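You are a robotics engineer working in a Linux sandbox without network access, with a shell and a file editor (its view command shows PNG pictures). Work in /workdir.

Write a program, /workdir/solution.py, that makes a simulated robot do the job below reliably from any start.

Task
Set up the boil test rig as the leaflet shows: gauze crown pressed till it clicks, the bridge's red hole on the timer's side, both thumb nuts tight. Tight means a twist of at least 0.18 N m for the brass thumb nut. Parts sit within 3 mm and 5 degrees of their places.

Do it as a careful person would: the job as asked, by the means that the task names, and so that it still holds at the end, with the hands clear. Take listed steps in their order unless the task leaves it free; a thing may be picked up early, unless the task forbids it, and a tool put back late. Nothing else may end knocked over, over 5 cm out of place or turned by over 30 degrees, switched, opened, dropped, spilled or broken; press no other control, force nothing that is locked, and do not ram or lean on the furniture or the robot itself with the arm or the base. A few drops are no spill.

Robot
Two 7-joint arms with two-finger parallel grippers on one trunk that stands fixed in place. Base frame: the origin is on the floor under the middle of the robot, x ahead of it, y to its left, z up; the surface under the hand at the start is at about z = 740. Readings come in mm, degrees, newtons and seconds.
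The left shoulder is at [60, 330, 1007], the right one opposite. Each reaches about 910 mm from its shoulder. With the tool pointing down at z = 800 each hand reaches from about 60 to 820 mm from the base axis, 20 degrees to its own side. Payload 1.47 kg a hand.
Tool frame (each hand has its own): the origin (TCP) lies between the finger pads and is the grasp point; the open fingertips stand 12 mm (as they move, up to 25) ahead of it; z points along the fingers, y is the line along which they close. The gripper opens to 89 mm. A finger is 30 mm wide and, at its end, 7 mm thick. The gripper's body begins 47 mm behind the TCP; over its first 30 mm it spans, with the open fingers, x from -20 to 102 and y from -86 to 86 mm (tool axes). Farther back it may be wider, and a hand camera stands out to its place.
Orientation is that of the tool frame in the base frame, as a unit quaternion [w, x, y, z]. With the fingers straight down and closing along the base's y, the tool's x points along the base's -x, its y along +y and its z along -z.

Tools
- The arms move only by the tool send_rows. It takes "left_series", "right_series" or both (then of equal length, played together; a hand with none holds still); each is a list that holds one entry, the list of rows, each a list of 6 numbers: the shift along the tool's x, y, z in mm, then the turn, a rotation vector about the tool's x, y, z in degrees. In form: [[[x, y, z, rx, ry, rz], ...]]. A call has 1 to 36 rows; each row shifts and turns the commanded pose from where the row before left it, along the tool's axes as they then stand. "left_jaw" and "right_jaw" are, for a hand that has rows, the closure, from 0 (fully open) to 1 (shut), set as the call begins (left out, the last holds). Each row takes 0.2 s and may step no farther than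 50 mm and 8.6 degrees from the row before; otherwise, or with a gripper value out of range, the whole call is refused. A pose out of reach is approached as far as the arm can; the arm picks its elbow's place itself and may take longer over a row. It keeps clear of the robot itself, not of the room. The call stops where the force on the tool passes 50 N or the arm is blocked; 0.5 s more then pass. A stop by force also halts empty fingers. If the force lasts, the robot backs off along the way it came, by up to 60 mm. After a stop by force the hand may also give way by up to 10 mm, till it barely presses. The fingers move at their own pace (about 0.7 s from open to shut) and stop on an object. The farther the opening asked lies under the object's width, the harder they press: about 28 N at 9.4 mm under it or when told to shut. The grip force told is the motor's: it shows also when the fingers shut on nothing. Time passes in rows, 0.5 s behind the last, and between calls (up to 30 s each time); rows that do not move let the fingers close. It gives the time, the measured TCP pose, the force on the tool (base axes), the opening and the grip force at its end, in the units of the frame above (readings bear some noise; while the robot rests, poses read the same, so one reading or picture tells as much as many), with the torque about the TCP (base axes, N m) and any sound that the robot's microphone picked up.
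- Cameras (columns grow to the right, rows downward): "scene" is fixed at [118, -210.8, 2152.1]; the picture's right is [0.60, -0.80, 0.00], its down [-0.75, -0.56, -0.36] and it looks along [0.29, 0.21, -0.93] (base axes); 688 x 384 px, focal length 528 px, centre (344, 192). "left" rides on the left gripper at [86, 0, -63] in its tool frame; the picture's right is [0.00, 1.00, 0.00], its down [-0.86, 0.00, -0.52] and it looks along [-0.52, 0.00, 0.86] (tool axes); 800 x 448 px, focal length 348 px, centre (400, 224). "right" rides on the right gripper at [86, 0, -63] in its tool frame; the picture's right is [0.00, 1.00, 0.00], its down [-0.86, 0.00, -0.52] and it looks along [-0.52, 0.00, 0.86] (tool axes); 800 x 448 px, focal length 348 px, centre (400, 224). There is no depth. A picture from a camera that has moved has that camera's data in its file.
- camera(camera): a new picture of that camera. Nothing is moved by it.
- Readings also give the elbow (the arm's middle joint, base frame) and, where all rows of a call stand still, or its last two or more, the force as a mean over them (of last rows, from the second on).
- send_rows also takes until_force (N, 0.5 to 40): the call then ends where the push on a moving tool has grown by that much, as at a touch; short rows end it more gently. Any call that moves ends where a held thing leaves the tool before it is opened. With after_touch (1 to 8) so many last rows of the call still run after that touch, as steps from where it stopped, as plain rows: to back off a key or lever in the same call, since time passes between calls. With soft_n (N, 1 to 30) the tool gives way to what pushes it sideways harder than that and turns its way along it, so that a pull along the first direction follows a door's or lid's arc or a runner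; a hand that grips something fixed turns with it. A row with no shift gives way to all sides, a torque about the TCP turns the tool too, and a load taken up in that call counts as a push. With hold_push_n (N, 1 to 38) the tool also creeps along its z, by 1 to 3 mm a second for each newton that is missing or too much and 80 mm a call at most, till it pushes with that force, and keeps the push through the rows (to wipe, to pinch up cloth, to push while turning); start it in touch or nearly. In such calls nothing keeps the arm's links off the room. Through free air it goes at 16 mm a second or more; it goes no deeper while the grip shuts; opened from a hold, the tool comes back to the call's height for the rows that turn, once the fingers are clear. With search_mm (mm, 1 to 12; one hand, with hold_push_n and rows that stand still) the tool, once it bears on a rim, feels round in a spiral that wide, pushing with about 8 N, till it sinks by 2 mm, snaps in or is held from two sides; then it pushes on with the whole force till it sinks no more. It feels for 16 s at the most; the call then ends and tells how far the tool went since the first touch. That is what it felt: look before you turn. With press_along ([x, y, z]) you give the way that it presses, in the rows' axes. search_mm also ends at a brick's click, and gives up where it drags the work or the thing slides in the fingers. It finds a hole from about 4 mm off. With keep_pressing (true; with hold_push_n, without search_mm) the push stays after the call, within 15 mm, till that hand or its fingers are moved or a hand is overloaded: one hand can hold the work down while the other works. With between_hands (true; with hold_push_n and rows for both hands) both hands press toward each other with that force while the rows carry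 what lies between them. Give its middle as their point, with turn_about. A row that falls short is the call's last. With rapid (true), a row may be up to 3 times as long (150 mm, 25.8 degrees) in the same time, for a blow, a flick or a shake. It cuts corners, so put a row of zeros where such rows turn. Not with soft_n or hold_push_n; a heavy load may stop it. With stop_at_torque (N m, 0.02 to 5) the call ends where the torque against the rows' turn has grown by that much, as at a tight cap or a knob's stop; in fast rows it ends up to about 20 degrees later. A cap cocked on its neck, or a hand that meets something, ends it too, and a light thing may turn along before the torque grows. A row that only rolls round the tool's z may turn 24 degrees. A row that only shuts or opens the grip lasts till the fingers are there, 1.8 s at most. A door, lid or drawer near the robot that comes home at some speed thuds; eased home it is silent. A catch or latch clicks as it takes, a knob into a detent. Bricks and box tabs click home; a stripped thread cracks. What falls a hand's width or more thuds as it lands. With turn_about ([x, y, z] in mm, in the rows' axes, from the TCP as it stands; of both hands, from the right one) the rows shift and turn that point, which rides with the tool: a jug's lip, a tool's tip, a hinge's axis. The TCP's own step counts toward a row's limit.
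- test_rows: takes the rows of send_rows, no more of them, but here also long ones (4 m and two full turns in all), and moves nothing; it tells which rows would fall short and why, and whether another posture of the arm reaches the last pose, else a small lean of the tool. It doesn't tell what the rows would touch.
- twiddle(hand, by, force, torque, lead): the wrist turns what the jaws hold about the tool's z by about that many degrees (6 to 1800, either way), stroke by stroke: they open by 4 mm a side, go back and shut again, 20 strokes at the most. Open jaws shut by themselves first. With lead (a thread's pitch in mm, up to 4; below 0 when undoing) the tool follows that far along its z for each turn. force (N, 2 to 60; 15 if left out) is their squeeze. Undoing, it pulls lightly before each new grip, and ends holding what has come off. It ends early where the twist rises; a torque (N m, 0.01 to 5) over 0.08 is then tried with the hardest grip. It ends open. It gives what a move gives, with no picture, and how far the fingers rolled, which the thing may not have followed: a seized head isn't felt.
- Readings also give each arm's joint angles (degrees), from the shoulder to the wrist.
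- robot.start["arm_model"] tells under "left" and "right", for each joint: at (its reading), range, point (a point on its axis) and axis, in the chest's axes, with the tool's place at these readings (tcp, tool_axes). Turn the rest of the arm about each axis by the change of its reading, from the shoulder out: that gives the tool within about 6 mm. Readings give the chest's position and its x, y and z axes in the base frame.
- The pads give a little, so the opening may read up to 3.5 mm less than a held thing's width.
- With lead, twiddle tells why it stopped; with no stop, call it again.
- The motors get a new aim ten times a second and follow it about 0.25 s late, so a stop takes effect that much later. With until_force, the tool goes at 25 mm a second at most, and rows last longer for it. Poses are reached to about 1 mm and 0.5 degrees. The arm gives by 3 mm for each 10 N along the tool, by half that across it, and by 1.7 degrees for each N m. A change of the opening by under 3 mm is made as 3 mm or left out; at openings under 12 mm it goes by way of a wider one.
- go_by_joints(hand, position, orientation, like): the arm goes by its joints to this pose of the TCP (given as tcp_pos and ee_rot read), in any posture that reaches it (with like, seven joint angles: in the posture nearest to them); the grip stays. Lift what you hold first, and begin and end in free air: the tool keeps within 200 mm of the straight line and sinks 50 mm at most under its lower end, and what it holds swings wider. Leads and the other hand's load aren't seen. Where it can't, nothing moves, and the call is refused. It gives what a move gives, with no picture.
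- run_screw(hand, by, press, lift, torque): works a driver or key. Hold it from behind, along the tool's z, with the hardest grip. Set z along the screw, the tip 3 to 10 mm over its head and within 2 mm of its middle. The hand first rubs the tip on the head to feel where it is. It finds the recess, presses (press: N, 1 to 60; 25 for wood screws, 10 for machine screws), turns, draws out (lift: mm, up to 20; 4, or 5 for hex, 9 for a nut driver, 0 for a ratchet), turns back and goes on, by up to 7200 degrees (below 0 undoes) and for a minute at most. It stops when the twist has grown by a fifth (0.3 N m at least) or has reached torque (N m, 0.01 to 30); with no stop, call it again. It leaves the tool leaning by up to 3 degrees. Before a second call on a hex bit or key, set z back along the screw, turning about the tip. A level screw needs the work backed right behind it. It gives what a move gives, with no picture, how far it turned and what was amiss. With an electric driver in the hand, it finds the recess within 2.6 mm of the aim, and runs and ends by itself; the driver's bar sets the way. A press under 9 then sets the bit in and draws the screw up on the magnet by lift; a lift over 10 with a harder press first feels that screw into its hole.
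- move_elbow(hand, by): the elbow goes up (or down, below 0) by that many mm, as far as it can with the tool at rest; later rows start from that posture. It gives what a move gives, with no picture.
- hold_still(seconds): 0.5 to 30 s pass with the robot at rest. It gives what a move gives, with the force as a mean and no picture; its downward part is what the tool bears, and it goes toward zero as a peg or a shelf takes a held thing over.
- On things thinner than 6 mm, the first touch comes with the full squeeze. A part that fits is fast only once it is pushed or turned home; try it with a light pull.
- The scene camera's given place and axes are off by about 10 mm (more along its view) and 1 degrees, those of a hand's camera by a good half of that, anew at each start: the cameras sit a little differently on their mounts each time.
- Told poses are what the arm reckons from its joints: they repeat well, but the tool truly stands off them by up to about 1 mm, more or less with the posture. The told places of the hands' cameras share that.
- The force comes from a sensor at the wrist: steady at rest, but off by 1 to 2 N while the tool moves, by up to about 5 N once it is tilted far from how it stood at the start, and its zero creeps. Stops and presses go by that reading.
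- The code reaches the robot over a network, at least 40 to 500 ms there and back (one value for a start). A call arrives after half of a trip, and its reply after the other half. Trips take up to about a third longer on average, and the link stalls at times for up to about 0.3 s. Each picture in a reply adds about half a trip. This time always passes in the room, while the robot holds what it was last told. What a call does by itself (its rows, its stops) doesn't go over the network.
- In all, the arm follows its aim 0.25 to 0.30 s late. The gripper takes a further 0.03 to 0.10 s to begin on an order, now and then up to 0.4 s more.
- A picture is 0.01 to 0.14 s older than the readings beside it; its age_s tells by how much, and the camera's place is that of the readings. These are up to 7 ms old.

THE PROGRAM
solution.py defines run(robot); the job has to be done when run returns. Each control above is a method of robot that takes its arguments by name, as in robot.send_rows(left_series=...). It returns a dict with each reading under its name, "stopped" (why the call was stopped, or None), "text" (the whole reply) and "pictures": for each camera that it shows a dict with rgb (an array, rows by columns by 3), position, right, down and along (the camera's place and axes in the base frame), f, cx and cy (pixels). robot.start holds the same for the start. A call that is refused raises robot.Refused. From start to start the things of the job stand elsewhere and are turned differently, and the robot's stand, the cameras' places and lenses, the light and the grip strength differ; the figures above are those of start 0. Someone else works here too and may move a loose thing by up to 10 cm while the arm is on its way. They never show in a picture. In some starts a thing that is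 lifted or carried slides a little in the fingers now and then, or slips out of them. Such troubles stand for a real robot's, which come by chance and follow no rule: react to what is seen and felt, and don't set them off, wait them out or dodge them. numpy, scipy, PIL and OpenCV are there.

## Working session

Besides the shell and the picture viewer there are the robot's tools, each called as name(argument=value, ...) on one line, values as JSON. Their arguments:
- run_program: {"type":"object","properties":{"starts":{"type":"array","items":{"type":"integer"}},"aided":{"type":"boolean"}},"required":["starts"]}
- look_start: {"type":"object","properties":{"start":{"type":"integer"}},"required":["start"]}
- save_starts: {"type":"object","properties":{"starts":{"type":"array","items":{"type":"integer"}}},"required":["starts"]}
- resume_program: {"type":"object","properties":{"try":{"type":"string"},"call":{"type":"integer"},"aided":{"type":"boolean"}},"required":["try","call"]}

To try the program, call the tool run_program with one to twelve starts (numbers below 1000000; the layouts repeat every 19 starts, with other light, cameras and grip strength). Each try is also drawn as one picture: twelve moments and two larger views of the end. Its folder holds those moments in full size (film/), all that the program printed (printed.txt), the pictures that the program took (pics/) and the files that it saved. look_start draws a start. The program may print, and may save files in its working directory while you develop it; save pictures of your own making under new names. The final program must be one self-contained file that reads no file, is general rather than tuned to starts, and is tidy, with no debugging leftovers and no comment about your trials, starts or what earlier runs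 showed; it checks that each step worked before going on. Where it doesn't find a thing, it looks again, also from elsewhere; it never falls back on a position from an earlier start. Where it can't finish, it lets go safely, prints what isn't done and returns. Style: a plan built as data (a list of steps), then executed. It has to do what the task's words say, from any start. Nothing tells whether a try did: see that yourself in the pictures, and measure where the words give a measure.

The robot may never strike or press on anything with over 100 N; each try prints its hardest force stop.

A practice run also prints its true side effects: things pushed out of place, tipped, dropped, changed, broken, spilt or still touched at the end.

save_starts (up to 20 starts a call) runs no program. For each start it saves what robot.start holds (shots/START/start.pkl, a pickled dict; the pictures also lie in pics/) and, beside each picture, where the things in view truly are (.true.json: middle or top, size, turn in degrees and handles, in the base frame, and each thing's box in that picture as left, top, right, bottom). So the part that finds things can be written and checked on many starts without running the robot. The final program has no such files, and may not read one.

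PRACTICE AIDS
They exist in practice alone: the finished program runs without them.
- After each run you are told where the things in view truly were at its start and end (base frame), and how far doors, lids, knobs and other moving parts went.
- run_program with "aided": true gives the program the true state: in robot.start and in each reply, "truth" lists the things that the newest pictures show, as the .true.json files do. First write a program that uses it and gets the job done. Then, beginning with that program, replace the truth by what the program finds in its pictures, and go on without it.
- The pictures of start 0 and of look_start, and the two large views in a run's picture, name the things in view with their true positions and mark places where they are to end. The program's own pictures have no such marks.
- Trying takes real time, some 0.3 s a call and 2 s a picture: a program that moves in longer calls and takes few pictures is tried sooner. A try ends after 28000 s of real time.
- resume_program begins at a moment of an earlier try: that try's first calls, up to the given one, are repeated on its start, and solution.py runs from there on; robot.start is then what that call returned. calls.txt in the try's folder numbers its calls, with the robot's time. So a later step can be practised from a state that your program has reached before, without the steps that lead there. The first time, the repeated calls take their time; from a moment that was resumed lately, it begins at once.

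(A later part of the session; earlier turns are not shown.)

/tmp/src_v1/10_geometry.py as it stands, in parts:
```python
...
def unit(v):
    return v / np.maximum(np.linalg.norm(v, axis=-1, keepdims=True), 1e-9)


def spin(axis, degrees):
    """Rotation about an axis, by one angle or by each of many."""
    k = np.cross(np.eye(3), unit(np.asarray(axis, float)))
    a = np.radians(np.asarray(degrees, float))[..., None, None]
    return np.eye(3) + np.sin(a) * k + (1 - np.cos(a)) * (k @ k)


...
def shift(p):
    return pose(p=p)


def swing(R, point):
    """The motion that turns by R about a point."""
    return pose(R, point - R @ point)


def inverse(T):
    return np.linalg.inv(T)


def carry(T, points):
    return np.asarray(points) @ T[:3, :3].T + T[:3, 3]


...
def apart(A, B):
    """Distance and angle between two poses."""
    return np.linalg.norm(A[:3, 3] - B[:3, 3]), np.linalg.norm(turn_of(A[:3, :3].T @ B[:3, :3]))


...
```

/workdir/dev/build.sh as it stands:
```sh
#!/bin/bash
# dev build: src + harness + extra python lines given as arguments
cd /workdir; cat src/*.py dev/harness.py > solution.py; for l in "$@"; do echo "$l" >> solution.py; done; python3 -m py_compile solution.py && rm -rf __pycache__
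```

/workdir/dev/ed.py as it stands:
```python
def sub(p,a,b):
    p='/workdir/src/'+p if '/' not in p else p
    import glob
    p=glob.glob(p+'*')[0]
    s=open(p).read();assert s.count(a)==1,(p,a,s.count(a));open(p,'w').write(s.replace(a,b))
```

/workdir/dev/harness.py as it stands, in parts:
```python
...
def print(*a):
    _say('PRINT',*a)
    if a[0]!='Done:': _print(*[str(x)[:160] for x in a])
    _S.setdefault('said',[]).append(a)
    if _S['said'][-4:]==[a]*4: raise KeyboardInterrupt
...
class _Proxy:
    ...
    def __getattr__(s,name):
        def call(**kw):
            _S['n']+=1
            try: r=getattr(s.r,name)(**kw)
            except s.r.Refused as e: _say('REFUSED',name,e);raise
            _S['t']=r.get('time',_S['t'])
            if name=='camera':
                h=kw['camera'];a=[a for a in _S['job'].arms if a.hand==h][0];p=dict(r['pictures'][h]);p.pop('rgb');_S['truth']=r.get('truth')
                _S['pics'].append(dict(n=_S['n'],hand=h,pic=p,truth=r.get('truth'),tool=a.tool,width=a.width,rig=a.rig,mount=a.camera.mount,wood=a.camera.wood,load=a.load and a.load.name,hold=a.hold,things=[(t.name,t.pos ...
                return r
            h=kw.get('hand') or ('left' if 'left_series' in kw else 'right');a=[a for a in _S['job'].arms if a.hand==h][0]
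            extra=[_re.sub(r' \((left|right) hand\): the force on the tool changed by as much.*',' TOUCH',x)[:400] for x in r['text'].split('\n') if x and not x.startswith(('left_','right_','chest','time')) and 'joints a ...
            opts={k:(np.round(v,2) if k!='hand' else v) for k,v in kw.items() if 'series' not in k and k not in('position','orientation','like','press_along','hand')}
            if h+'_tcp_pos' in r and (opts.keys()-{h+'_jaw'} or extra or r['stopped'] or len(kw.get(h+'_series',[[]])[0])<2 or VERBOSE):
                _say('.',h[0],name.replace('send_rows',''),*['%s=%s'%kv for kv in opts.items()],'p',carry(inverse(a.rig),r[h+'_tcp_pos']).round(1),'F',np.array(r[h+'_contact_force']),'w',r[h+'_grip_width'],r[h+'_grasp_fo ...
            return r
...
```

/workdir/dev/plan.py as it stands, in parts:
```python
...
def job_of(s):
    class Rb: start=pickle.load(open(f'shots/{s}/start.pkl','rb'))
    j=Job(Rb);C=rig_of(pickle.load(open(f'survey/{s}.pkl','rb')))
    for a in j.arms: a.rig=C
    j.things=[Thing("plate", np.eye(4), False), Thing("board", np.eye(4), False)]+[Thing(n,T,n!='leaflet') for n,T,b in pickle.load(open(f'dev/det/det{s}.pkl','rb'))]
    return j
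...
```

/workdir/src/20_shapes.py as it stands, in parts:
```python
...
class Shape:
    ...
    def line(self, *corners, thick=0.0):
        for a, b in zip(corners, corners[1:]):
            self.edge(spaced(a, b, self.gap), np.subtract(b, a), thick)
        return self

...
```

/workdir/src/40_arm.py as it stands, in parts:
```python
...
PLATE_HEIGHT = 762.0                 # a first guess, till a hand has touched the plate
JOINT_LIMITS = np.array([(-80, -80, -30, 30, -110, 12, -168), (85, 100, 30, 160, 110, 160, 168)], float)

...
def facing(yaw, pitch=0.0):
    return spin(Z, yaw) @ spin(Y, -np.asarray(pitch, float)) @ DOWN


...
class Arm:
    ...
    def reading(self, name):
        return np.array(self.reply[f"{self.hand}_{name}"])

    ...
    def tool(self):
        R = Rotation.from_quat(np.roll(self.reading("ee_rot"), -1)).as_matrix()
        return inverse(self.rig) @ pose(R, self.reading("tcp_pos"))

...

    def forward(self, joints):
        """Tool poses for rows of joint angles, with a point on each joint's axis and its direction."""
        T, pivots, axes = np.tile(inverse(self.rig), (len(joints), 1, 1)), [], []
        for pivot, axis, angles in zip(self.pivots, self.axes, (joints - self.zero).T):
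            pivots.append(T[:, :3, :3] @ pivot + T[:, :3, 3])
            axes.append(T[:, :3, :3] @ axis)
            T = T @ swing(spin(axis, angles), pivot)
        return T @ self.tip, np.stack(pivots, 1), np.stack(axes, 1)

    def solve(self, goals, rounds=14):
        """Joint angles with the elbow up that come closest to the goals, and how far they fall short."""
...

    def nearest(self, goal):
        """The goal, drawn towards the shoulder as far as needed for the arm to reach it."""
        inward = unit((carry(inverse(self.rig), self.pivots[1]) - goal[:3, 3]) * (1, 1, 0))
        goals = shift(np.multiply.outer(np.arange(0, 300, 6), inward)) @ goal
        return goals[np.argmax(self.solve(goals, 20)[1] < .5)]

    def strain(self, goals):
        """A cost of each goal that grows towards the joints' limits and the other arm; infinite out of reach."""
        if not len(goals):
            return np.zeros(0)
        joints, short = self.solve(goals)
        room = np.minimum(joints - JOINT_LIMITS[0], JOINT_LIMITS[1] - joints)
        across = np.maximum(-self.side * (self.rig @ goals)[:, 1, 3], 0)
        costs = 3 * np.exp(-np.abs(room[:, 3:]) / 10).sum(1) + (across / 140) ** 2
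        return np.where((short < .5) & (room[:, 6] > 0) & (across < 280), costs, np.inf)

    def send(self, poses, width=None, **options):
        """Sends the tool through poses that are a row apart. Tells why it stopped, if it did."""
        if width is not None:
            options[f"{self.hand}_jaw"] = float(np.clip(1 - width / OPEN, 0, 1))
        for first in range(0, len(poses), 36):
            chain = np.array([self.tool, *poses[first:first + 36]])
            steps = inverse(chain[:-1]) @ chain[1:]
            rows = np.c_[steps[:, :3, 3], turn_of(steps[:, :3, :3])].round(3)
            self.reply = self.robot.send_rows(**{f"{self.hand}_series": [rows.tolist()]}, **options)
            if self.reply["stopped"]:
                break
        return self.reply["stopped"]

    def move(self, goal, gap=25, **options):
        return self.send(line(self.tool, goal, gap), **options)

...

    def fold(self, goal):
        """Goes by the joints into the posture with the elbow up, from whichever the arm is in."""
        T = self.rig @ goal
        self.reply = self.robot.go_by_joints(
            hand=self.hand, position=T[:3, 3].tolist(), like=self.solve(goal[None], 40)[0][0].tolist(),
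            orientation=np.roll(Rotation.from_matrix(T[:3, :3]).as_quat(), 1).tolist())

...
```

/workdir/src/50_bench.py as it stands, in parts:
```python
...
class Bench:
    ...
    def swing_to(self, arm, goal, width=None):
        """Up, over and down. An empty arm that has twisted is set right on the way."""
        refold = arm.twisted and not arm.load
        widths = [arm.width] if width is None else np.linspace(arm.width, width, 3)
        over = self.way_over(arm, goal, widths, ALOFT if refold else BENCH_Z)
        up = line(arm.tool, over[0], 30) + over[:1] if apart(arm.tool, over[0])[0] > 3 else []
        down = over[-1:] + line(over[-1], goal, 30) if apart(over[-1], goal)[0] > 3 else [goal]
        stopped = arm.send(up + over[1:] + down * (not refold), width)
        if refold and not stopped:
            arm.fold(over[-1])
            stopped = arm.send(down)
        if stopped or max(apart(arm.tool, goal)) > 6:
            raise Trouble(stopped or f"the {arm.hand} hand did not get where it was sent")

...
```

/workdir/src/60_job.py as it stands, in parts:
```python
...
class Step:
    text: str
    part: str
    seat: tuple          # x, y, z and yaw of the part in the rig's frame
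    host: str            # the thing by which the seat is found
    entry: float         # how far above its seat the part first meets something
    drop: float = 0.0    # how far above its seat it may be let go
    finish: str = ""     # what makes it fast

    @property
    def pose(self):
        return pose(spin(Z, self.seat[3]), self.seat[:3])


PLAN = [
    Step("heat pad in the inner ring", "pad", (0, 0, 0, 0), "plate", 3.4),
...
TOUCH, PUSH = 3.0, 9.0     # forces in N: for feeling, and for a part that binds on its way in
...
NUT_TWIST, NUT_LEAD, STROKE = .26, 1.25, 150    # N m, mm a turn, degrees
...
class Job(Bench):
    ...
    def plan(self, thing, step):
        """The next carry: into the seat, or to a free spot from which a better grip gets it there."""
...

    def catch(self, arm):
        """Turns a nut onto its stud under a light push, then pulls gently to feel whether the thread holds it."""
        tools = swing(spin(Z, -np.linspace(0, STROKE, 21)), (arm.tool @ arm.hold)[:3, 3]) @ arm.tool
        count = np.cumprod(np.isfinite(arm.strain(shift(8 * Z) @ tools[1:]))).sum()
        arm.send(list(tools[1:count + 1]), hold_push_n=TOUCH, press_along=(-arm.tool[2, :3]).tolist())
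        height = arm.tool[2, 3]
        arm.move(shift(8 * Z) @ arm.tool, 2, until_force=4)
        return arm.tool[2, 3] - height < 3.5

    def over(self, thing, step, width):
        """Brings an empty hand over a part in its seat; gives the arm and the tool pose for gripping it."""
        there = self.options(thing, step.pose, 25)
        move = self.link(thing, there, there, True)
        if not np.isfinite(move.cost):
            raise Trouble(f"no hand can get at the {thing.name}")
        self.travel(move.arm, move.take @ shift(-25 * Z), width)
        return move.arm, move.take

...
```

resume_program(try="018_start10", call=398, aided=true)

```text
start 10: the program ran to its end; ended at 2370 s after 509 calls; force stops 0; side effects: none; picture: runs/020_start10/film.png
truly, at the start (base frame, mm): cream heat pad middle [525.0, 150.0, 758.0], turned 92.0 degrees; blue burner cup middle [533.0, 223.0, 760.0], turned -90.0 degrees; black felt wick middle [472.0, 297.0, 758.0], turned -123.0 degrees; tall mesh pot stand middle [629.0, 321.0, 784.0], turned -8.0 degrees; tapered test pot middle [498.0, -193.0, 781.0], turned 150.0 degrees; vented test pot lid middle [543.0, -403.0, 764.0], turned -78.0 degrees; half windscreen middle [752.0, 206.0, 794.0], turned 50.0 degrees; half windscreen middle [823.0, -207.0, 790.0], turned 177.0 degrees; square post middle [630.0, -305.0, 831.0], turned -90.0 degrees; square post middle [630.0, -375.0, 831.0], turned -90.0 degrees; thermometer bridge middle [585.0, -50.0, 757.0], turned -90.0 degrees; blue dial thermometer middle [686.0, -331.0, 769.0], turned -149.0 degrees; red dial thermometer middle [772.0, -390.0, 810.0], turned -90.0 degrees; yellow timer middle [662.0, -245.0, 761.0], turned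 141.0 degrees; gauze crown middle [635.0, 197.0, 760.0], turned -73.0 degrees; brass thumb nut middle [509.0, 53.0, 759.0], turned -4.0 degrees
truly, at the end (base frame, mm): cream heat pad middle [716.0, -36.0, 771.0], turned 25.0 degrees; blue burner cup middle [717.0, -36.0, 781.0], turned 137.0 degrees; black felt wick middle [717.0, -36.0, 786.0], turned 64.0 degrees; tall mesh pot stand middle [623.0, -49.0, 802.0], turned 97.0 degrees; tapered test pot middle [567.0, -54.0, 796.0], turned -84.0 degrees; vented test pot lid middle [484.0, -43.0, 765.0], turned -38.0 degrees; half windscreen middle [610.0, -44.0, 789.0], turned 97.0 degrees; half windscreen middle [748.0, -37.0, 807.0], turned -90.0 degrees; square post middle [715.0, 58.0, 846.0], turned -180.0 degrees; square post middle [715.0, -132.0, 842.0], turned -180.0 degrees; thermometer bridge middle [714.0, -39.0, 910.0], turned -90.0 degrees; blue dial thermometer middle [689.0, -329.0, 769.0], turned -149.0 degrees; red dial thermometer middle [773.0, -390.0, 810.0], turned -90.0 degrees; yellow timer middle [662.0, -245.0, 761.0], turned 141.0 degrees; gauze crown middle [717.0, -36.0, 793.0], turned 37.0 degrees; brass thumb nut middle [554.0, 60.0, 759.0], turned 169.0 degrees
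left thumb nut tight: the nut does not go into its seat
left thumb nut tight: stopped in row 12 (left hand): the held thing left the tool; the commanded pose is now the measured one
left thumb nut tight: the nut has slid too far in the fingers
left thumb nut tight: the nut is not to be found
left thumb nut tight: the nut is not to be found
left thumb nut tight: the nut is not to be found
left thumb nut tight: no hand can get at the nut
left thumb nut tight: no hand can get at the nut
Gave up: it failed too often. Not done: left thumb nut tight; right thumb nut tight; blue thermometer in the blue hole; red thermometer in the red hole; timer in its frame
calls 907 sim 2370 real 1706 cpu 197
```

```bash
cd /workdir; sed -n 1,75p runs/020_start10/log.txt | cut -c1-190
```

```text
 398 PRINT Done: heat pad in the inner ring
 398 PRINT Done: burner cup on the pad
 398 PRINT Done: wick in the cup
 398 PRINT Done: gauze crown clicked onto the cup
 398 PRINT Done: mesh stand round the burner
 398 PRINT Done: pot on the stand
 398 PRINT Done: lid on the pot
 398 PRINT Done: far windscreen in the groove
 398 PRINT Done: near windscreen in the groove
 398 PRINT Done: left post in its socket
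 398 PRINT Done: right post in its socket
 398 PRINT Done: bridge on the posts, red hole on the timer's side
 398 CHECKPOINT 12
 398 > do 'left thumb nut' [0s/608s]
 405 < examine ([-205.4 104. -10. 0. -0. -11.1] 0.47) 0.45/262 0.48 0.48 0.49 0.51 0.49 0.49
 405 < locate True <nut [-205.4 104. -1.7] t0>err[1.1 1.4 0.7] t0/0
 405 > take Move(left nut c2.7 w30 p-6 lean6/6 seat) [1053s/628s]
 407 support 0.37/82 [-205.8 103.9 -10. ]
 408 . l until_force=5 p [-204.4 105.3 21.2] F [0.8 0.2 -0.6] w 42.3 0.1
 409 . l left_jaw=0.78 p [-204.4 105.3 21.4] F [0.4 0. -0.5] w 29.7 25.8
 410 < inspect [1.6 1.5 32. 66.2 -159.7 4.4] err[0.9 2.1 -1. ] t2/1 0.38/75 0.45 0.46 0.44 0.40 0.27 0.30
 411 . l until_force=12 p [-204.5 105.4 51.2] F [0.4 0.3 -1. ] w 29.7 25.8
 412 < inspect [1.2 1.1 33.2 65.8 -159. 4.9] err[1.6 1.8 -1.4] t3/1 0.38/76 0.45 0.47 0.44 0.40 0.23 0.24
 412 > insert Move(left nut c2.7 w30 p-6 lean6/6 seat) 'left thumb nut' [1070s/643s]
 414 < inspect [1.2 1.1 33.2 65.8 -159. 4.9] err[-0. -0.1 -1.2] t2/1 0.50/75 0.54 0.54 0.47 0.50 0.36 0.25
 414 < seat_of [0.2 94.9 150. 0. 0. 0. ] 
 415 . l until_force=3.0 p [-1.2 94.5 188.8] F [0.3 0.1 0.3] w 29.7 25.6 stopped in row 9 TOUCH
 415 < lower 5.58 
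 416 . l hold_push_n=3.0 p [0.1 96.6 188.3] F [0.5 0.8 2.6] w 29.7 26.2
 417 . l until_force=4 p [0.4 96.7 193.9] F [0.3 0.5 -2.7] w 29.7 26.1
 417 < catch False 
 419 < inspect [2. 2. 32.4 65.1 -157.2 6. ] err[0.5 0.3 -1.3] t2/0 0.41/71 0.60 0.58 0.56 0.58 0.32
 419 < seat_of [0.5 95.3 150. 0. 0. 0. ] 
 420 . l until_force=3.0 p [-1.7 95. 188.8] F [0. -0.5 -1.2] w 28.8 24.4 stopped in row 10 TOUCH
 420 < lower 6.34 
 421 . l hold_push_n=3.0 p [0.4 98.3 188.6] F [0.6 -0.6 -0.8] w 28.8 25.0
 422 . l until_force=4 p [0.4 98.4 195.8] F [0.8 0.1 -3.1] w 28.8 24.8
 422 < catch False 
 424 < inspect [2.7 2.6 32.1 64.5 -155.5 7. ] err[0.6 0.1 -0.2] t2/0 0.49/70 0.61 0.57 0.62 0.43 0.49 0.21
 424 < seat_of [0.5 95.2 150. 0. 0. 0. ] 
 425 . l until_force=3.0 p [-5.4 95.4 188.9] F [0.8 -0.1 -1.2] w 28.8 24.9 stopped in row 9 TOUCH
 425 < lower 6.75 
 426 . l hold_push_n=3.0 p [-1. 99. 188.7] F [1.6 0.7 -0.5] w 28.8 25.0
 427 . l until_force=4 p [-0.7 98.4 195.2] F [1. 0.3 -2.4] w 28.8 24.9
 427 < catch False 
 429 < inspect [2.7 2.6 32.1 64.5 -155.5 7. ] err[1. 0.2 -0.8] t0/1 0.59/70 0.63 0.63 0.63 0.59 0.48 0.35
 429 < seat_of [0.5 95.2 150. 0. 0. 0. ] 
 430 . l until_force=3.0 p [-1.2 95.4 189.1] F [-0.1 -0.6 -0.8] w 28.8 24.7 stopped in row 8 TOUCH
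 430 < lower 6.95 
 431 . l hold_push_n=3.0 p [1.5 99.6 188.9] F [0.4 0. -0.6] w 28.8 25.2
 432 . l until_force=4 p [1.8 99.4 195. ] F [0.3 0. -3.8] w 28.8 24.7
 432 < catch False 
 434 < inspect [3.3 3.3 32.2 63.5 -153.4 8.4] err[1. -0.2 -0.6] t2/1 0.48/70 0.63 0.57 0.63 0.42 0.42 0.35
 434 < seat_of [0.4 95.3 150. 0. 0. 0. ] 
 435 . l until_force=3.0 p [-4.1 94.4 188.9] F [0.5 0.3 -0.7] w 28.8 24.4 stopped in row 9 TOUCH
 435 < lower 6.67 
 436 . l hold_push_n=3.0 p [0.5 98.3 188.8] F [0.6 1.9 0.6] w 28.8 25.3
 437 . l until_force=4 p [0.9 98.2 195.6] F [0.7 0.7 -2.5] w 28.8 24.9
 437 < catch False 
 439 < inspect [3.7 3.7 32.1 63. -151.9 9.2] err[0.4 -0. -0.1] t1/0 0.53/70 0.62 0.63 0.62 0.47 0.58 0.29
 439 < seat_of [0.5 95.1 150. 0. 0. 0. ] 
 440 . l until_force=3.0 p [-4.1 97.2 189. ] F [0.3 -0.8 -0.6] w 28.8 25.1 stopped in row 9 TOUCH
 440 < lower 6.93 
 441 . l hold_push_n=3.0 p [1.1 102.2 188.9] F [1.1 0.2 -0.5] w 28.8 25.1
 442 . l until_force=4 p [1.4 102.2 195.2] F [0.9 0.3 -2.7] w 28.8 24.4
 442 < catch False 
 444 < inspect [4.1 4.1 32.2 62.4 -150.6 9.9] err[1.4 0.2 -0.3] t2/1 0.59/70 0.65 0.65 0.65 0.38 0.31
 444 < seat_of [0.4 95.2 150. 0. 0. 0. ] 
 445 . l until_force=3.0 p [-8.7 96. 192.6] F [1. -0.8 -2.2] w 28.8 24.9 stopped in row 7 TOUCH
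 445 < lower 10.36 
 447 < inspect [3.9 4. 33.1 62.8 -151.4 9.3] err[2.5 0.3 -1.9] t1/2 0.21/71 0.51 0.51 0.35 0.42 0.31
 447 < seat_of [0.7 95.3 150. 0. 0. 0. ] 
 448 . l until_force=3.0 p [-3.9 95.2 195.1] F [0.2 0.7 -2.2] w 29.1 25.1 stopped in row 6 TOUCH
 448 < lower 12.01 
 449 PRINT left thumb nut tight: the nut does not go into its seat
```

```bash
cd /workdir; cat > /tmp/e.py <<'EOF'
exec(open('/workdir/dev/ed.py').read())
s=open('/workdir/src/60_job.py').read()
a=s.index('    def catch(self');b=s.index('    def over(self')
s=s[:a]+'''    def catch(self, arm):
        """Turns a nut onto its stud under a light push. The thread holds if the post's weight then hangs on it."""
        tools = swing(spin(Z, -np.linspace(0, STROKE, 21)), (arm.tool @ arm.hold)[:3, 3]) @ arm.tool
        count = np.cumprod(np.isfinite(arm.strain(shift(6 * Z) @ tools[1:]))).sum()
        alone = arm.heft(5)
        arm.send(list(tools[:count + 1]), hold_push_n=TOUCH, press_along=(-arm.tool[2, :3]).tolist())
        return arm.heft(6) > alone + .8

'''+s[b:]
open('/workdir/src/60_job.py','w').write(s)
sub('40','''    def fold(self, goal):''','''    def heft(self, rise):
        """Lifts the tool gently and sets it down again; tells what pulled it down meanwhile, infinite if it stuck."""
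        start, top = self.tool, shift(rise * Z) @ self.tool
        if self.send(line(start, top, 2) + [top] * 5, until_force=4):
            return np.inf
        pull = -self.reading("contact_force")[2]
        self.move(start, 2)
        return pull

    def fold(self, goal):''')
EOF
python3 /tmp/e.py;  dev/build.sh 'RESUME="018_start10/ck12.pkl"'
```

```text
(no output)
```

resume_program(try="018_start10", call=398, aided=true)

```text
start 10: the program ran to its end; ended at 1424 s after 55 calls; force stops 0; side effects: none; picture: runs/021_start10/film.png
truly, at the start (base frame, mm): cream heat pad middle [525.0, 150.0, 758.0], turned 92.0 degrees; blue burner cup middle [533.0, 223.0, 760.0], turned -90.0 degrees; black felt wick middle [472.0, 297.0, 758.0], turned -123.0 degrees; tall mesh pot stand middle [629.0, 321.0, 784.0], turned -8.0 degrees; tapered test pot middle [498.0, -193.0, 781.0], turned 150.0 degrees; vented test pot lid middle [543.0, -403.0, 764.0], turned -78.0 degrees; half windscreen middle [752.0, 206.0, 794.0], turned 50.0 degrees; half windscreen middle [823.0, -207.0, 790.0], turned 177.0 degrees; square post middle [630.0, -305.0, 831.0], turned -90.0 degrees; square post middle [630.0, -375.0, 831.0], turned -90.0 degrees; thermometer bridge middle [585.0, -50.0, 757.0], turned -90.0 degrees; blue dial thermometer middle [686.0, -331.0, 769.0], turned -149.0 degrees; red dial thermometer middle [772.0, -390.0, 810.0], turned -90.0 degrees; yellow timer middle [662.0, -245.0, 761.0], turned 141.0 degrees; gauze crown middle [635.0, 197.0, 760.0], turned -73.0 degrees; brass thumb nut middle [509.0, 53.0, 759.0], turned -4.0 degrees
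truly, at the end (base frame, mm): cream heat pad middle [716.0, -50.0, 768.0], turned 25.0 degrees; tall mesh pot stand middle [716.0, -50.0, 794.0], turned 90.0 degrees; tapered test pot middle [724.0, -50.0, 847.0], turned -87.0 degrees; vented test pot lid middle [715.0, -50.0, 882.0], turned -151.0 degrees; half windscreen middle [684.0, -50.0, 804.0], turned 90.0 degrees; half windscreen middle [748.0, -50.0, 804.0], turned -91.0 degrees; square post middle [716.0, 45.0, 841.0], turned 178.0 degrees; square post middle [715.0, -145.0, 841.0], turned 180.0 degrees; thermometer bridge middle [716.0, -49.0, 907.0], turned -90.0 degrees; blue dial thermometer middle [689.0, -329.0, 769.0], turned -149.0 degrees; red dial thermometer middle [772.0, -390.0, 810.0], turned -90.0 degrees; yellow timer middle [662.0, -245.0, 761.0], turned 141.0 degrees; gauze crown middle [716.0, -50.0, 790.0], turned 30.0 degrees; brass thumb nut middle [716.0, 45.0, 919.0], turned 138.0 degrees; brass thumb nut middle [476.0, -63.0, 753.0], turned -83.0 degrees; test rig base middle [716.0, -50.0, 771.0], turned -90.0 degrees
left thumb nut tight: the left hand did not get where it was sent
left thumb nut tight: the left hand did not get where it was sent
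left thumb nut tight: the left hand did not get where it was sent
left thumb nut tight: the left hand did not get where it was sent
calls 453 sim 1424 real 633 cpu 13
```

```bash
cd /workdir; sed -n 14,100p runs/021_start10/log.txt | cut -c1-330
```

```text
 398 > do 'left thumb nut' [0s/0s]
 405 < examine ([-205.4 103.9 -10. 0. -0. 12.5] 0.45) 0.49/263 0.45 0.45 0.45 0.45 0.45 0.45
 405 < locate True <nut [-205.4 103.9 -1.7] t0>err[1. 1.4 0.7] t0/0
 405 > take Move(left nut c2.7 w30 p-6 lean6/6 seat) [1054s/30s]
 407 support 0.44/81 [-205.7 104. -10. ]
 408 . l until_force=5 p [-203.5 105.9 20.1] F [1. 0.1 -0.4] w 42.3 0.1
 409 . l left_jaw=0.78 p [-203.8 106.1 19.8] F [0.6 0.2 -0.4] w 29.1 24.9
 410 < inspect [2.8 1.5 30.5 44.6 -166.4 3.1] err[0.9 2.1 -0.1] t2/0 0.34/70 0.43 0.44 0.36 0.43 0.30 0.20
 411 . l until_force=12 p [-203.7 105.6 50.9] F [0.4 0.2 -1. ] w 29.1 24.7
 412 < inspect [2.4 1.2 31.5 44.5 -165.8 3.3] err[1.5 2.2 -1. ] t3/0 0.40/71 0.45 0.47 0.47 0.42 0.24 0.24
 412 > insert Move(left nut c2.7 w30 p-6 lean6/6 seat) 'left thumb nut' [1073s/54s]
 414 < inspect [2.4 1.2 31.5 44.5 -165.8 3.3] err[-0.4 -0.5 -1.6] t3/0 0.50/71 0.53 0.54 0.53 0.56 0.25 0.34
 414 < seat_of [0.3 94.9 150. 0. 0. 0. ] 
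 415 . l until_force=3.0 p [-1.5 95.4 187.3] F [0.5 0. 0.4] w 29.1 25.3 stopped in row 11 TOUCH
 415 < lower 5.76 
 416 . l until_force=4 p [-1.7 95.5 191.5] F [0.3 -0.1 -1.9] w 29.1 25.2
 418 . l hold_push_n=3.0 p [1.3 97.8 186.8] F [0.1 0.2 2.7] w 29.1 24.7
 419 . l until_force=4 p [1.4 98. 190.5] F [0.4 0.2 -3. ] w 29.1 24.9
 420 < catch True 
 421 . l left_jaw=0.52 p [1.5 98. 187.6] F [0.3 0.4 -0.3] w 42.3 0.0
 422 . l p [-0.9 101.9 211.1] F [0.6 0.2 -0.1] w 42.3 0.1 left hand out of reach, approached as far as the arm can: row 4 (row 4: the arm is stretched; short by 9.0 mm and 0.0 degrees)
 422 > tighten <nut [1.6 95.4 164.3] t0> 'left thumb nut' [1097s/119s]
 424 < seat_of [0.9 95.2 150. 0. 0. 0. ] 
 425 . l until_force=9.0 p [-4.2 96.8 205.7] F [0.3 0.2 0.4] w 46.5 0.0 left hand out of reach, approached as far as the arm can: row 1 (row 1: joint 4 at its end (1 is at the shoulder); short by 5.0 mm and 0.0 degrees)
 426 . l twiddle by=240 torque=0.26 lead=1.25 p [-4.2 96.8 205.7] F [0.4 0.4 0. ] w 0.0 20.3 fingers rolled: 0.0 strokes: 0 stopped: the jaws are shut, and hold nothing STOPPED= the jaws are shut, and hold nothing T [-0.04, 0.08, 0.0]
 427 . l left_jaw=0.48 p [-4.2 96.8 205.7] F [0.5 0.1 0.3] w 45.6 0.1
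 428 . l until_force=9.0 p [-1.1 96.3 193.1] F [0.4 0.1 0.4] w 45.6 0.0 left hand out of reach, approached as far as the arm can: row 4 (row 4: joint 4 at its end (1 is at the shoulder); short by 5.0 mm and 0.0 degrees)
 429 . l twiddle by=240 torque=0.26 lead=1.25 p [-0.2 97.1 198.1] F [0.4 0.3 0.9] w 0.0 22.2 fingers rolled: 39.0 strokes: 1 stopped: the grip shut on nothing STOPPED= the grip shut on nothing T [0.02, 0.08, 0.01]
 430 . l left_jaw=0.48 p [-0.4 96.8 197.8] F [0.4 0. 0.3] w 45.6 0.1
 431 . l until_force=9.0 p [0.4 95.6 189.8] F [0.3 0.2 0. ] w 45.6 0.2 left hand out of reach, approached as far as the arm can: row 3 (row 3: joint 4 at its end (1 is at the shoulder); short by 5.0 mm and 2.0 degrees)
 432 . l twiddle by=240 torque=0.26 lead=1.25 p [-1.5 93.9 190.1] F [0.6 0.1 0.3] w 45.6 0.0 fingers rolled: 240.0 strokes: 3 STOPPED= None T [0.0, 0.11, 0.01]
 433 . l until_force=9.0 p [0.1 94. 185.2] F [0.3 0.1 0.2] w 45.6 0.0 left hand out of reach, approached as far as the arm can: row 5 (row 5: joint 4 at its end (1 is at the shoulder); short by 3.0 mm and 7.0 degrees)
 434 . l twiddle by=240 torque=0.26 lead=1.25 p [-0.4 95.5 184.8] F [0.8 0.1 0. ] w 44.8 0.1 fingers rolled: 240.0 strokes: 4 STOPPED= None T [-0.01, 0.13, 0.0]
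 435 . l until_force=9.0 p [1.4 95. 182.6] F [0.4 0.2 0.1] w 44.8 0.0 left hand out of reach, approached as far as the arm can: row 6 (row 6: joint 4 at its end (1 is at the shoulder); short by 3.0 mm and 7.0 degrees)
 436 . l twiddle by=240 torque=0.26 lead=1.25 p [1.4 95.8 183. ] F [0.5 -0.2 0.4] w 44.0 0.1 fingers rolled: 240.0 strokes: 4 STOPPED= None T [0.06, 0.11, 0.01]
 437 . l until_force=9.0 p [1.5 96.4 181.9] F [0.6 -0.1 0.1] w 44.0 0.1 left hand out of reach, approached as far as the arm can: row 6 (row 6: joint 4 at its end (1 is at the shoulder); short by 3.0 mm and 4.0 degrees)
 438 . l twiddle by=240 torque=0.26 lead=1.25 p [-1.3 96.3 181. ] F [0.6 -0.1 0. ] w 44.5 0.0 fingers rolled: 240.0 strokes: 5 STOPPED= None T [0.03, 0.12, 0.01]
 439 . l until_force=9.0 p [0.9 95.3 181.3] F [0.4 0. 0.1] w 44.5 0.1 left hand out of reach, approached as far as the arm can: row 9 (row 9: joint 4 at its end (1 is at the shoulder); short by 2.0 mm and 4.0 degrees)
 440 . l twiddle by=240 torque=0.26 lead=1.25 p [1.8 96.3 181. ] F [0.3 0.1 0.1] w 44.0 0.0 fingers rolled: 240.0 strokes: 4 STOPPED= None T [0.01, 0.08, 0.02]
 441 . l until_force=9.0 p [1.7 95.2 181.4] F [0.4 0. -0.1] w 44.0 0.1 left hand out of reach, approached as far as the arm can: row 8 (row 8: joint 4 at its end (1 is at the shoulder); short by 3.0 mm and 7.0 degrees)
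 442 . l twiddle by=240 torque=0.26 lead=1.25 p [1. 96.1 184.2] F [0.5 -0.1 -0.1] w 44.8 0.0 fingers rolled: 240.0 strokes: 5 STOPPED= None T [0.03, 0.11, 0.01]
 443 . l until_force=9.0 p [2. 95.9 184. ] F [0.6 -0.2 -0.1] w 44.8 0.1 left hand out of reach, approached as far as the arm can: row 9 (row 9: joint 4 at its end (1 is at the shoulder); short by 3.0 mm and 7.0 degrees)
 444 . l twiddle by=240 torque=0.26 lead=1.25 p [-0. 96.2 184.5] F [0.3 -0.2 0. ] w 45.6 0.0 fingers rolled: 240.0 strokes: 3 STOPPED= None T [0.04, 0.07, 0.02]
 445 . l until_force=9.0 p [2.3 95.2 182.4] F [0.5 -0.2 -0.4] w 45.6 0.1 left hand out of reach, approached as far as the arm can: row 6 (row 6: joint 4 at its end (1 is at the shoulder); short by 3.0 mm and 3.0 degrees)
 446 . l twiddle by=240 torque=0.26 lead=1.25 p [-0.8 97.2 183.9] F [0.5 -0.2 -0.4] w 44.8 0.0 fingers rolled: 240.0 strokes: 3 STOPPED= None T [0.05, 0.09, 0.01]
 447 . l until_force=9.0 p [0.5 96.2 182.7] F [0.4 -0.1 -0.4] w 45.1 0.0 left hand out of reach, approached as far as the arm can: row 8 (row 8: joint 4 at its end (1 is at the shoulder); short by 2.0 mm and 4.0 degrees)
 448 . l twiddle by=240 torque=0.26 lead=1.25 p [-1.1 96.7 184.1] F [0.3 -0.4 -0.5] w 45.6 0.1 fingers rolled: 215.0 strokes: 4 stopped: the twist at the wrist rose to the torque asked for STOPPED= the twist at the wrist rose to the torque asked for T [0.08, 0.07, 0.02]
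 450 . l left_jaw=0.0 p [-3.3 98. 225. ] F [0. -0.5 -0.2] w 88.8 0.1 left hand out of reach, approached as far as the arm can: row 3 (row 3: joint 4 at its end (1 is at the shoulder); short by 2.0 mm and 3.0 degrees)
 450 SWING FAILED goal [-34. 82.6 228.2 -26.4 150. 6.6] at [-3.3 98. 225. -70.9 153.6 -3.6] J [25.7 74.5 -3.1 -3.1 -3.9 99.8 -106. ] want [31.7 30.1 0. 79.4 -26.7 55.4 -115.6] time: 1419.6 | left_tcp_pos: [711.0, 48.0, 987.0] | left_ee_rot: [0.094, -0.42, 0.903, -0.021] | left_contact_force: [0.0, -0.5, -0.2] | left_ft_torque: [
 450 < check <nut [0.9 95.2 158.3] t0> off 0.9 0.0 err[1.3 0.8 -7.3] t0/0
 450 PRINT left thumb nut tight: the left hand did not get where it was sent
 451 . l left_jaw=0.0 p [-1.9 95.6 227.1] F [0.1 -0.6 0.4] w 88.8 0.1 left hand out of reach, approached as far as the arm can: row 2 (row 2: joint 4 at its end (1 is at the shoulder); short by 3.0 mm and 3.0 degrees)
 451 SWING FAILED goal [-34. 82.6 228.2 -26.4 150. 6.6] at [-1.9 95.6 227.1 -64.4 153.4 -1.1] J [26.8 74.9 -4.7 -3.6 -5.4 99.2 -109.5] want [31.7 30.1 0. 79.4 -26.7 55.4 -115.6] time: 1421.1 | left_tcp_pos: [712.4, 45.6, 989.1] | left_ee_rot: [0.119, -0.387, 0.914, -0.006] | left_contact_force: [0.1, -0.6, 0.4] | left_ft_torque:
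 451 < locate <nut [0.9 95.2 158.3] t0>err[1.3 0.8 -7.3] t0/0
 451 PRINT left thumb nut tight: the left hand did not get where it was sent
 452 . l left_jaw=0.0 p [-2.1 95.1 228.6] F [0. -0.5 0.2] w 88.8 0.1 left hand out of reach, approached as far as the arm can: row 1 (row 1: joint 4 at its end (1 is at the shoulder); short by 3.0 mm and 4.0 degrees)
 452 SWING FAILED goal [-34. 82.6 228.2 -26.4 150. 6.6] at [-2.1 95.1 228.6 -62.5 153.6 0.1] J [27.2 74.4 -5.1 -2.8 -5.8 99.1 -110.5] want [31.7 30.1 0. 79.4 -26.7 55.4 -115.6] time: 1422.3 | left_tcp_pos: [712.2, 45.1, 990.6] | left_ee_rot: [0.123, -0.377, 0.918, 0.001] | left_contact_force: [0.0, -0.5, 0.2] | left_ft_torque: [
 452 < locate <nut [0.9 95.2 158.3] t0>err[1.3 0.8 -7.3] t0/0
 452 PRINT left thumb nut tight: the left hand did not get where it was sent
 452 > review [1422s/631s]
 453 . l p [2.7 123.4 238. ] F [-0.1 -0.8 -0.1] w 88.8 0.1 left hand out of reach, approached as far as the arm can: row 1 (row 1: joint 4 at its end (1 is at the shoulder); short by 11.0 mm and 0.0 degrees)
 453 SWING FAILED goal [-411.2 592.6 288. 102.8 -147.8 -0. ] at [2.7 123.4 238. -63.9 153.8 0.8] J [24.8 73.6 -4.8 -3.4 -5.7 101. -112.2] want [-41.2 -31.5 0. 132.2 0. 79.3 -151.2] time: 1423.6 | left_tcp_pos: [716.8, 73.5, 1000.0] | left_ee_rot: [0.117, -0.384, 0.916, 0.005] | left_contact_force: [-0.1, -0.8, -0.1] | left_ft_to
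 453 PRINT left thumb nut tight: the left hand did not get where it was sent
```

```bash
cd /workdir; cat > /tmp/e.py <<'EOF'
exec(open('/workdir/dev/ed.py').read())
s=open('/workdir/src/60_job.py').read()
a=s.index('    def catch(self');b=s.index('    def over(self')
s=s[:a]+'''    def catch(self, arm):
        """Turns a nut onto its stud under a light push. The thread holds if the post's weight then hangs on it."""
        tools = swing(spin(Z, -np.linspace(0, STROKE, 21)), (arm.tool @ arm.hold)[:3, 3]) @ arm.tool
        count = np.cumprod(np.isfinite(arm.strain(shift(6 * Z) @ tools[1:]))).sum()
        alone = arm.heft(12)
        arm.send(list(tools[:count + 1]), hold_push_n=TOUCH, press_along=(-arm.tool[2, :3]).tolist())
        return arm.heft(6) > alone + .8

'''+s[b:]
open('/workdir/src/60_job.py','w').write(s)
sub('40','''        start, top = self.tool, shift(rise * Z) @ self.tool
        if self.send(line(start, top, 2) + [top] * 5, until_force=4):
            return np.inf
        pull = -self.reading("contact_force")[2]
        self.move(start, 2)
        return pull
''','''        start = self.tool
        if self.move(shift(rise * Z) @ start, 2, until_force=4):
            return np.inf
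        self.reply = self.robot.hold_still(seconds=1)
        pull = -self.reading("contact_force")[2]
        self.move(start, 2)
        return pull
''')
sub('40','''        for first in range(0, len(poses), 36):
            chain = np.array([self.tool, *poses[first:first + 36]])''','''        for first in range(0, len(poses), 36):
            chain = np.array([self.tool, *self.drawn_in(np.array(poses[first:first + 36]))])''')
sub('40','''    def strain(self, goals):''','''    def drawn_in(self, goals):
        """The goals, with those that would stretch the arm straight replaced by the closest that do not."""
        joints, short = self.solve(goals, 24)
        stretched = (joints[:, 3] <= JOINT_LIMITS[0, 3]) & (short > .5)
        return np.where(stretched[:, None, None], self.forward(joints)[0], goals)

    def strain(self, goals):''')
sub('40','(-80, -80, -30, 30, -110','(-80, -80, -30, 37, -110')
sub('40','''    def forward(self''','''    @property
    def overstretched(self):
        """Whether the elbow has gone through straight, from where rows do not bring it back."""
        return self.reading("joint angles")[3] < 24

    def forward(self''')
sub('50','''        refold = arm.twisted and not arm.load
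''','''        if arm.overstretched:
            arm.fold(arm.nearest(arm.tool))
        refold = arm.twisted and not arm.load
''')
EOF
python3 /tmp/e.py; sed -i "s/h=kw.get('hand') or ('left' if 'left_series' in kw else 'right');/h=_S['h']=kw.get('hand') or ('left' if 'left_series' in kw else 'right' if 'right_series' in kw else _S['h']);/" dev/harness.py; cat > /tmp/t.py <<'EOF'
exec(open('dev/plan.py').read().split("if __name__")[0])
j=job_of(10);arm=j.arms[1]
rng=np.random.default_rng(0)
G=pose(facing(rng.uniform(0,360,3000),rng.uniform(-45,45,3000)),rng.uniform((-400,-150,0),(150,500,350),(3000,3)))
t=time.time();D=arm.drawn_in(G);print(time.time()-t)
ch=np.linalg.norm((D-G)[:,:3,3],axis=1)
j2,s2=arm.solve(G,100)
print((ch>0).sum(),((ch>0)&(s2<.5)).sum(),ch[(s2<.5)].max(),np.sort(ch[s2<.5])[-5:], ((ch==0)&(s2>.5)).sum())
rows=np.array(line(pose(facing(130,6),(0,95,187)),pose(facing(130,6),(0,95,260)),10));t=time.time();D=arm.drawn_in(rows);print(time.time()-t);print(np.array([apart(a,b) for a,b in zip(D,rows)]).T)
EOF
OMP_NUM_THREADS=1 python3 /tmp/t.py
```

```text
0.6460006237030029
1066 0 0.0 [0. 0. 0. 0. 0.] 123
0.02358388900756836
[[252.14 250.65 249.35 248.21 247.25 246.45 245.8  245.31]
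 [ 33.07  32.72  32.35  31.96  31.54  31.11  30.66  30.19]]
```

```bash
cd /workdir; cat > /tmp/e.py <<'EOF'
exec(open('/workdir/dev/ed.py').read())
s=open('/workdir/src/40_arm.py').read()
a=s.index('    def nearest(self');b=s.index('    def strain(self')
s=s[:a]+'''    def nearest(self, goal, limit=300):
        """The goal, drawn towards the shoulder as far as needed for the arm to reach it."""
        inward = unit((carry(inverse(self.rig), self.pivots[1]) - goal[:3, 3]) * (1, 1, 0))
        goals = shift(np.multiply.outer(np.linspace(0, limit, 51), inward)) @ goal
        return goals[np.argmax(self.solve(goals, 20)[1] < .5)]

'''+s[b:]
open('/workdir/src/40_arm.py','w').write(s)
sub('40','''        for first in range(0, len(poses), 36):
            chain = np.array([self.tool, *self.drawn_in(np.array(poses[first:first + 36]))])''','''        poses = [self.nearest(T, 30) if short > .5 else T for T, short in zip(poses, self.solve(np.array(poses), 20)[1])]
        for first in range(0, len(poses), 36):
            chain = np.array([self.tool, *poses[first:first + 36]])''')
sub('40','''"""Sends the tool through poses that are a row apart. Tells why it stopped, if it did."""''','''"""Sends the tool through poses that are a row apart, keeping them in reach. Tells why it stopped, if it did."""''')
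EOF
python3 /tmp/e.py; cat > /tmp/t.py <<'EOF'
exec(open('dev/plan.py').read().split("if __name__")[0])
j=job_of(10);arm=j.arms[1]
for yaw,p in ((130,-6),(160,-6),(160,6),(340,6),(300,6)):
    rows=np.array(line(pose(facing(yaw,p),(0,95,187)),pose(facing(yaw,p),(0,95,260)),10));t=time.time()
    D=[arm.nearest(T, 30) if short > .5 else T for T, short in zip(rows, arm.solve(np.array(rows), 20)[1])];print(time.time()-t,np.array([apart(a,b)[0] for a,b in zip(D,rows)]),arm.solve(rows,20)[1])
EOF
OMP_NUM_THREADS=1 python3 /tmp/t.py;  OMP_NUM_THREADS=1 python3 dev/plan.py '(10,)' | cut -c1-400
```

```text
0.22558021545410156 [ 0.   2.4  5.4  9.  12.  15.6 19.2 23.4] [  0.15   1.83  64.66  96.63 128.92   9.26  27.94  37.04]
0.19878125190734863 [ 0.   0.   2.4  6.   9.  12.6 16.2 19.8] [  0.     0.13   1.88  66.84 100.   133.38   9.59  29.64]
0.25241637229919434 [0. 0. 0. 0. 0. 0. 0. 0.] [70.13 71.16 72.25 73.41 74.64 75.94 77.31 78.76]
0.20441007614135742 [ 0.   0.   2.4  6.   9.  12.6 16.2 19.8] [  0.     0.09   1.84  66.14  99.31 132.72   9.55  29.48]
0.2707245349884033 [ 2.4  5.4  8.4 11.4 15.  18.  22.2 25.8] [  1.67  60.58  91.4  122.64   8.82  25.84  34.42  44.07]
10 41s pad:r3/p-4 cup:l4/p-22 wic:l5/p22 cro:l2/p-14 sta:r2/p14 pot:r1/p-8 lid:r1/p-8 scr:r7/p-45 scr:l4/p-8 pos:r2/p-22 pos:r0/p-4 bri:r4/p8 nut:l4/p-8 nut:l10/p22w29>r1/p-2 blu:r10/p-139w11>r6/p45 red:r2/p22 tim:r9/p-45
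```

```bash
cd /workdir; dev/build.sh 'RESUME="018_start10/ck12.pkl"'
```

```text
(no output)
```

resume_program(try="018_start10", call=398, aided=true)

```text
start 10: the program ran to its end; ended at 1344 s after 115 calls; force stops 3, the hardest at 57 N; side effects: none; picture: runs/022_start10/film.png
truly, at the start (base frame, mm): cream heat pad middle [525.0, 150.0, 758.0], turned 92.0 degrees; blue burner cup middle [533.0, 223.0, 760.0], turned -90.0 degrees; black felt wick middle [472.0, 297.0, 758.0], turned -123.0 degrees; tall mesh pot stand middle [629.0, 321.0, 784.0], turned -8.0 degrees; tapered test pot middle [498.0, -193.0, 781.0], turned 150.0 degrees; vented test pot lid middle [543.0, -403.0, 764.0], turned -78.0 degrees; half windscreen middle [752.0, 206.0, 794.0], turned 50.0 degrees; half windscreen middle [823.0, -207.0, 790.0], turned 177.0 degrees; square post middle [630.0, -305.0, 831.0], turned -90.0 degrees; square post middle [630.0, -375.0, 831.0], turned -90.0 degrees; thermometer bridge middle [585.0, -50.0, 757.0], turned -90.0 degrees; blue dial thermometer middle [686.0, -331.0, 769.0], turned -149.0 degrees; red dial thermometer middle [772.0, -390.0, 810.0], turned -90.0 degrees; yellow timer middle [662.0, -245.0, 761.0], turned 141.0 degrees; gauze crown middle [635.0, 197.0, 760.0], turned -73.0 degrees; brass thumb nut middle [509.0, 53.0, 759.0], turned -4.0 degrees
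truly, at the end (base frame, mm): tall mesh pot stand middle [716.0, -49.0, 794.0], turned 89.0 degrees; tapered test pot middle [724.0, -49.0, 847.0], turned -85.0 degrees; vented test pot lid middle [716.0, -50.0, 882.0], turned -151.0 degrees; half windscreen middle [683.0, -49.0, 804.0], turned 90.0 degrees; half windscreen middle [746.0, -49.0, 804.0], turned -90.0 degrees; square post middle [586.0, -16.0, 822.0], turned -137.0 degrees; thermometer bridge middle [635.0, -92.0, 895.0], turned -35.0 degrees; blue dial thermometer middle [689.0, -329.0, 769.0], turned -149.0 degrees; red dial thermometer middle [772.0, -390.0, 810.0], turned -90.0 degrees; yellow timer middle [662.0, -245.0, 761.0], turned 141.0 degrees; brass thumb nut middle [518.0, 7.0, 759.0], turned 39.0 degrees; brass thumb nut middle [476.0, -63.0, 753.0], turned -84.0 degrees
left thumb nut tight: the nut has slid too far in the fingers
left thumb nut tight: stopped in row 17 (left hand): the held thing left the tool; the commanded pose is now the measured one
left thumb nut tight: stopped in row 3 (left hand): the held thing left the tool; the commanded pose is now the measured one
left thumb nut tight: stopped in row 3 (left hand): the force on the tool passed its limit at 55 N (the readings are from after the stop); the commanded pose is
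left thumb nut tight: stopped in row 3 (left hand): the force on the tool passed its limit at 57 N (the readings are from after the stop); the commanded pose is
left thumb nut tight: stopped in row 3 (left hand): the force on the tool passed its limit at 56 N (the readings are from after the stop); the commanded pose is
left thumb nut tight: the left hand did not get where it was sent
left thumb nut tight: the left hand did not get where it was sent
Gave up: it failed too often. Not done: left thumb nut tight; right thumb nut tight; blue thermometer in the blue hole; red thermometer in the red hole; timer in its frame
The hands could not be cleared: the left hand did not get where it was sent
calls 513 sim 1344 real 298 cpu 48
```

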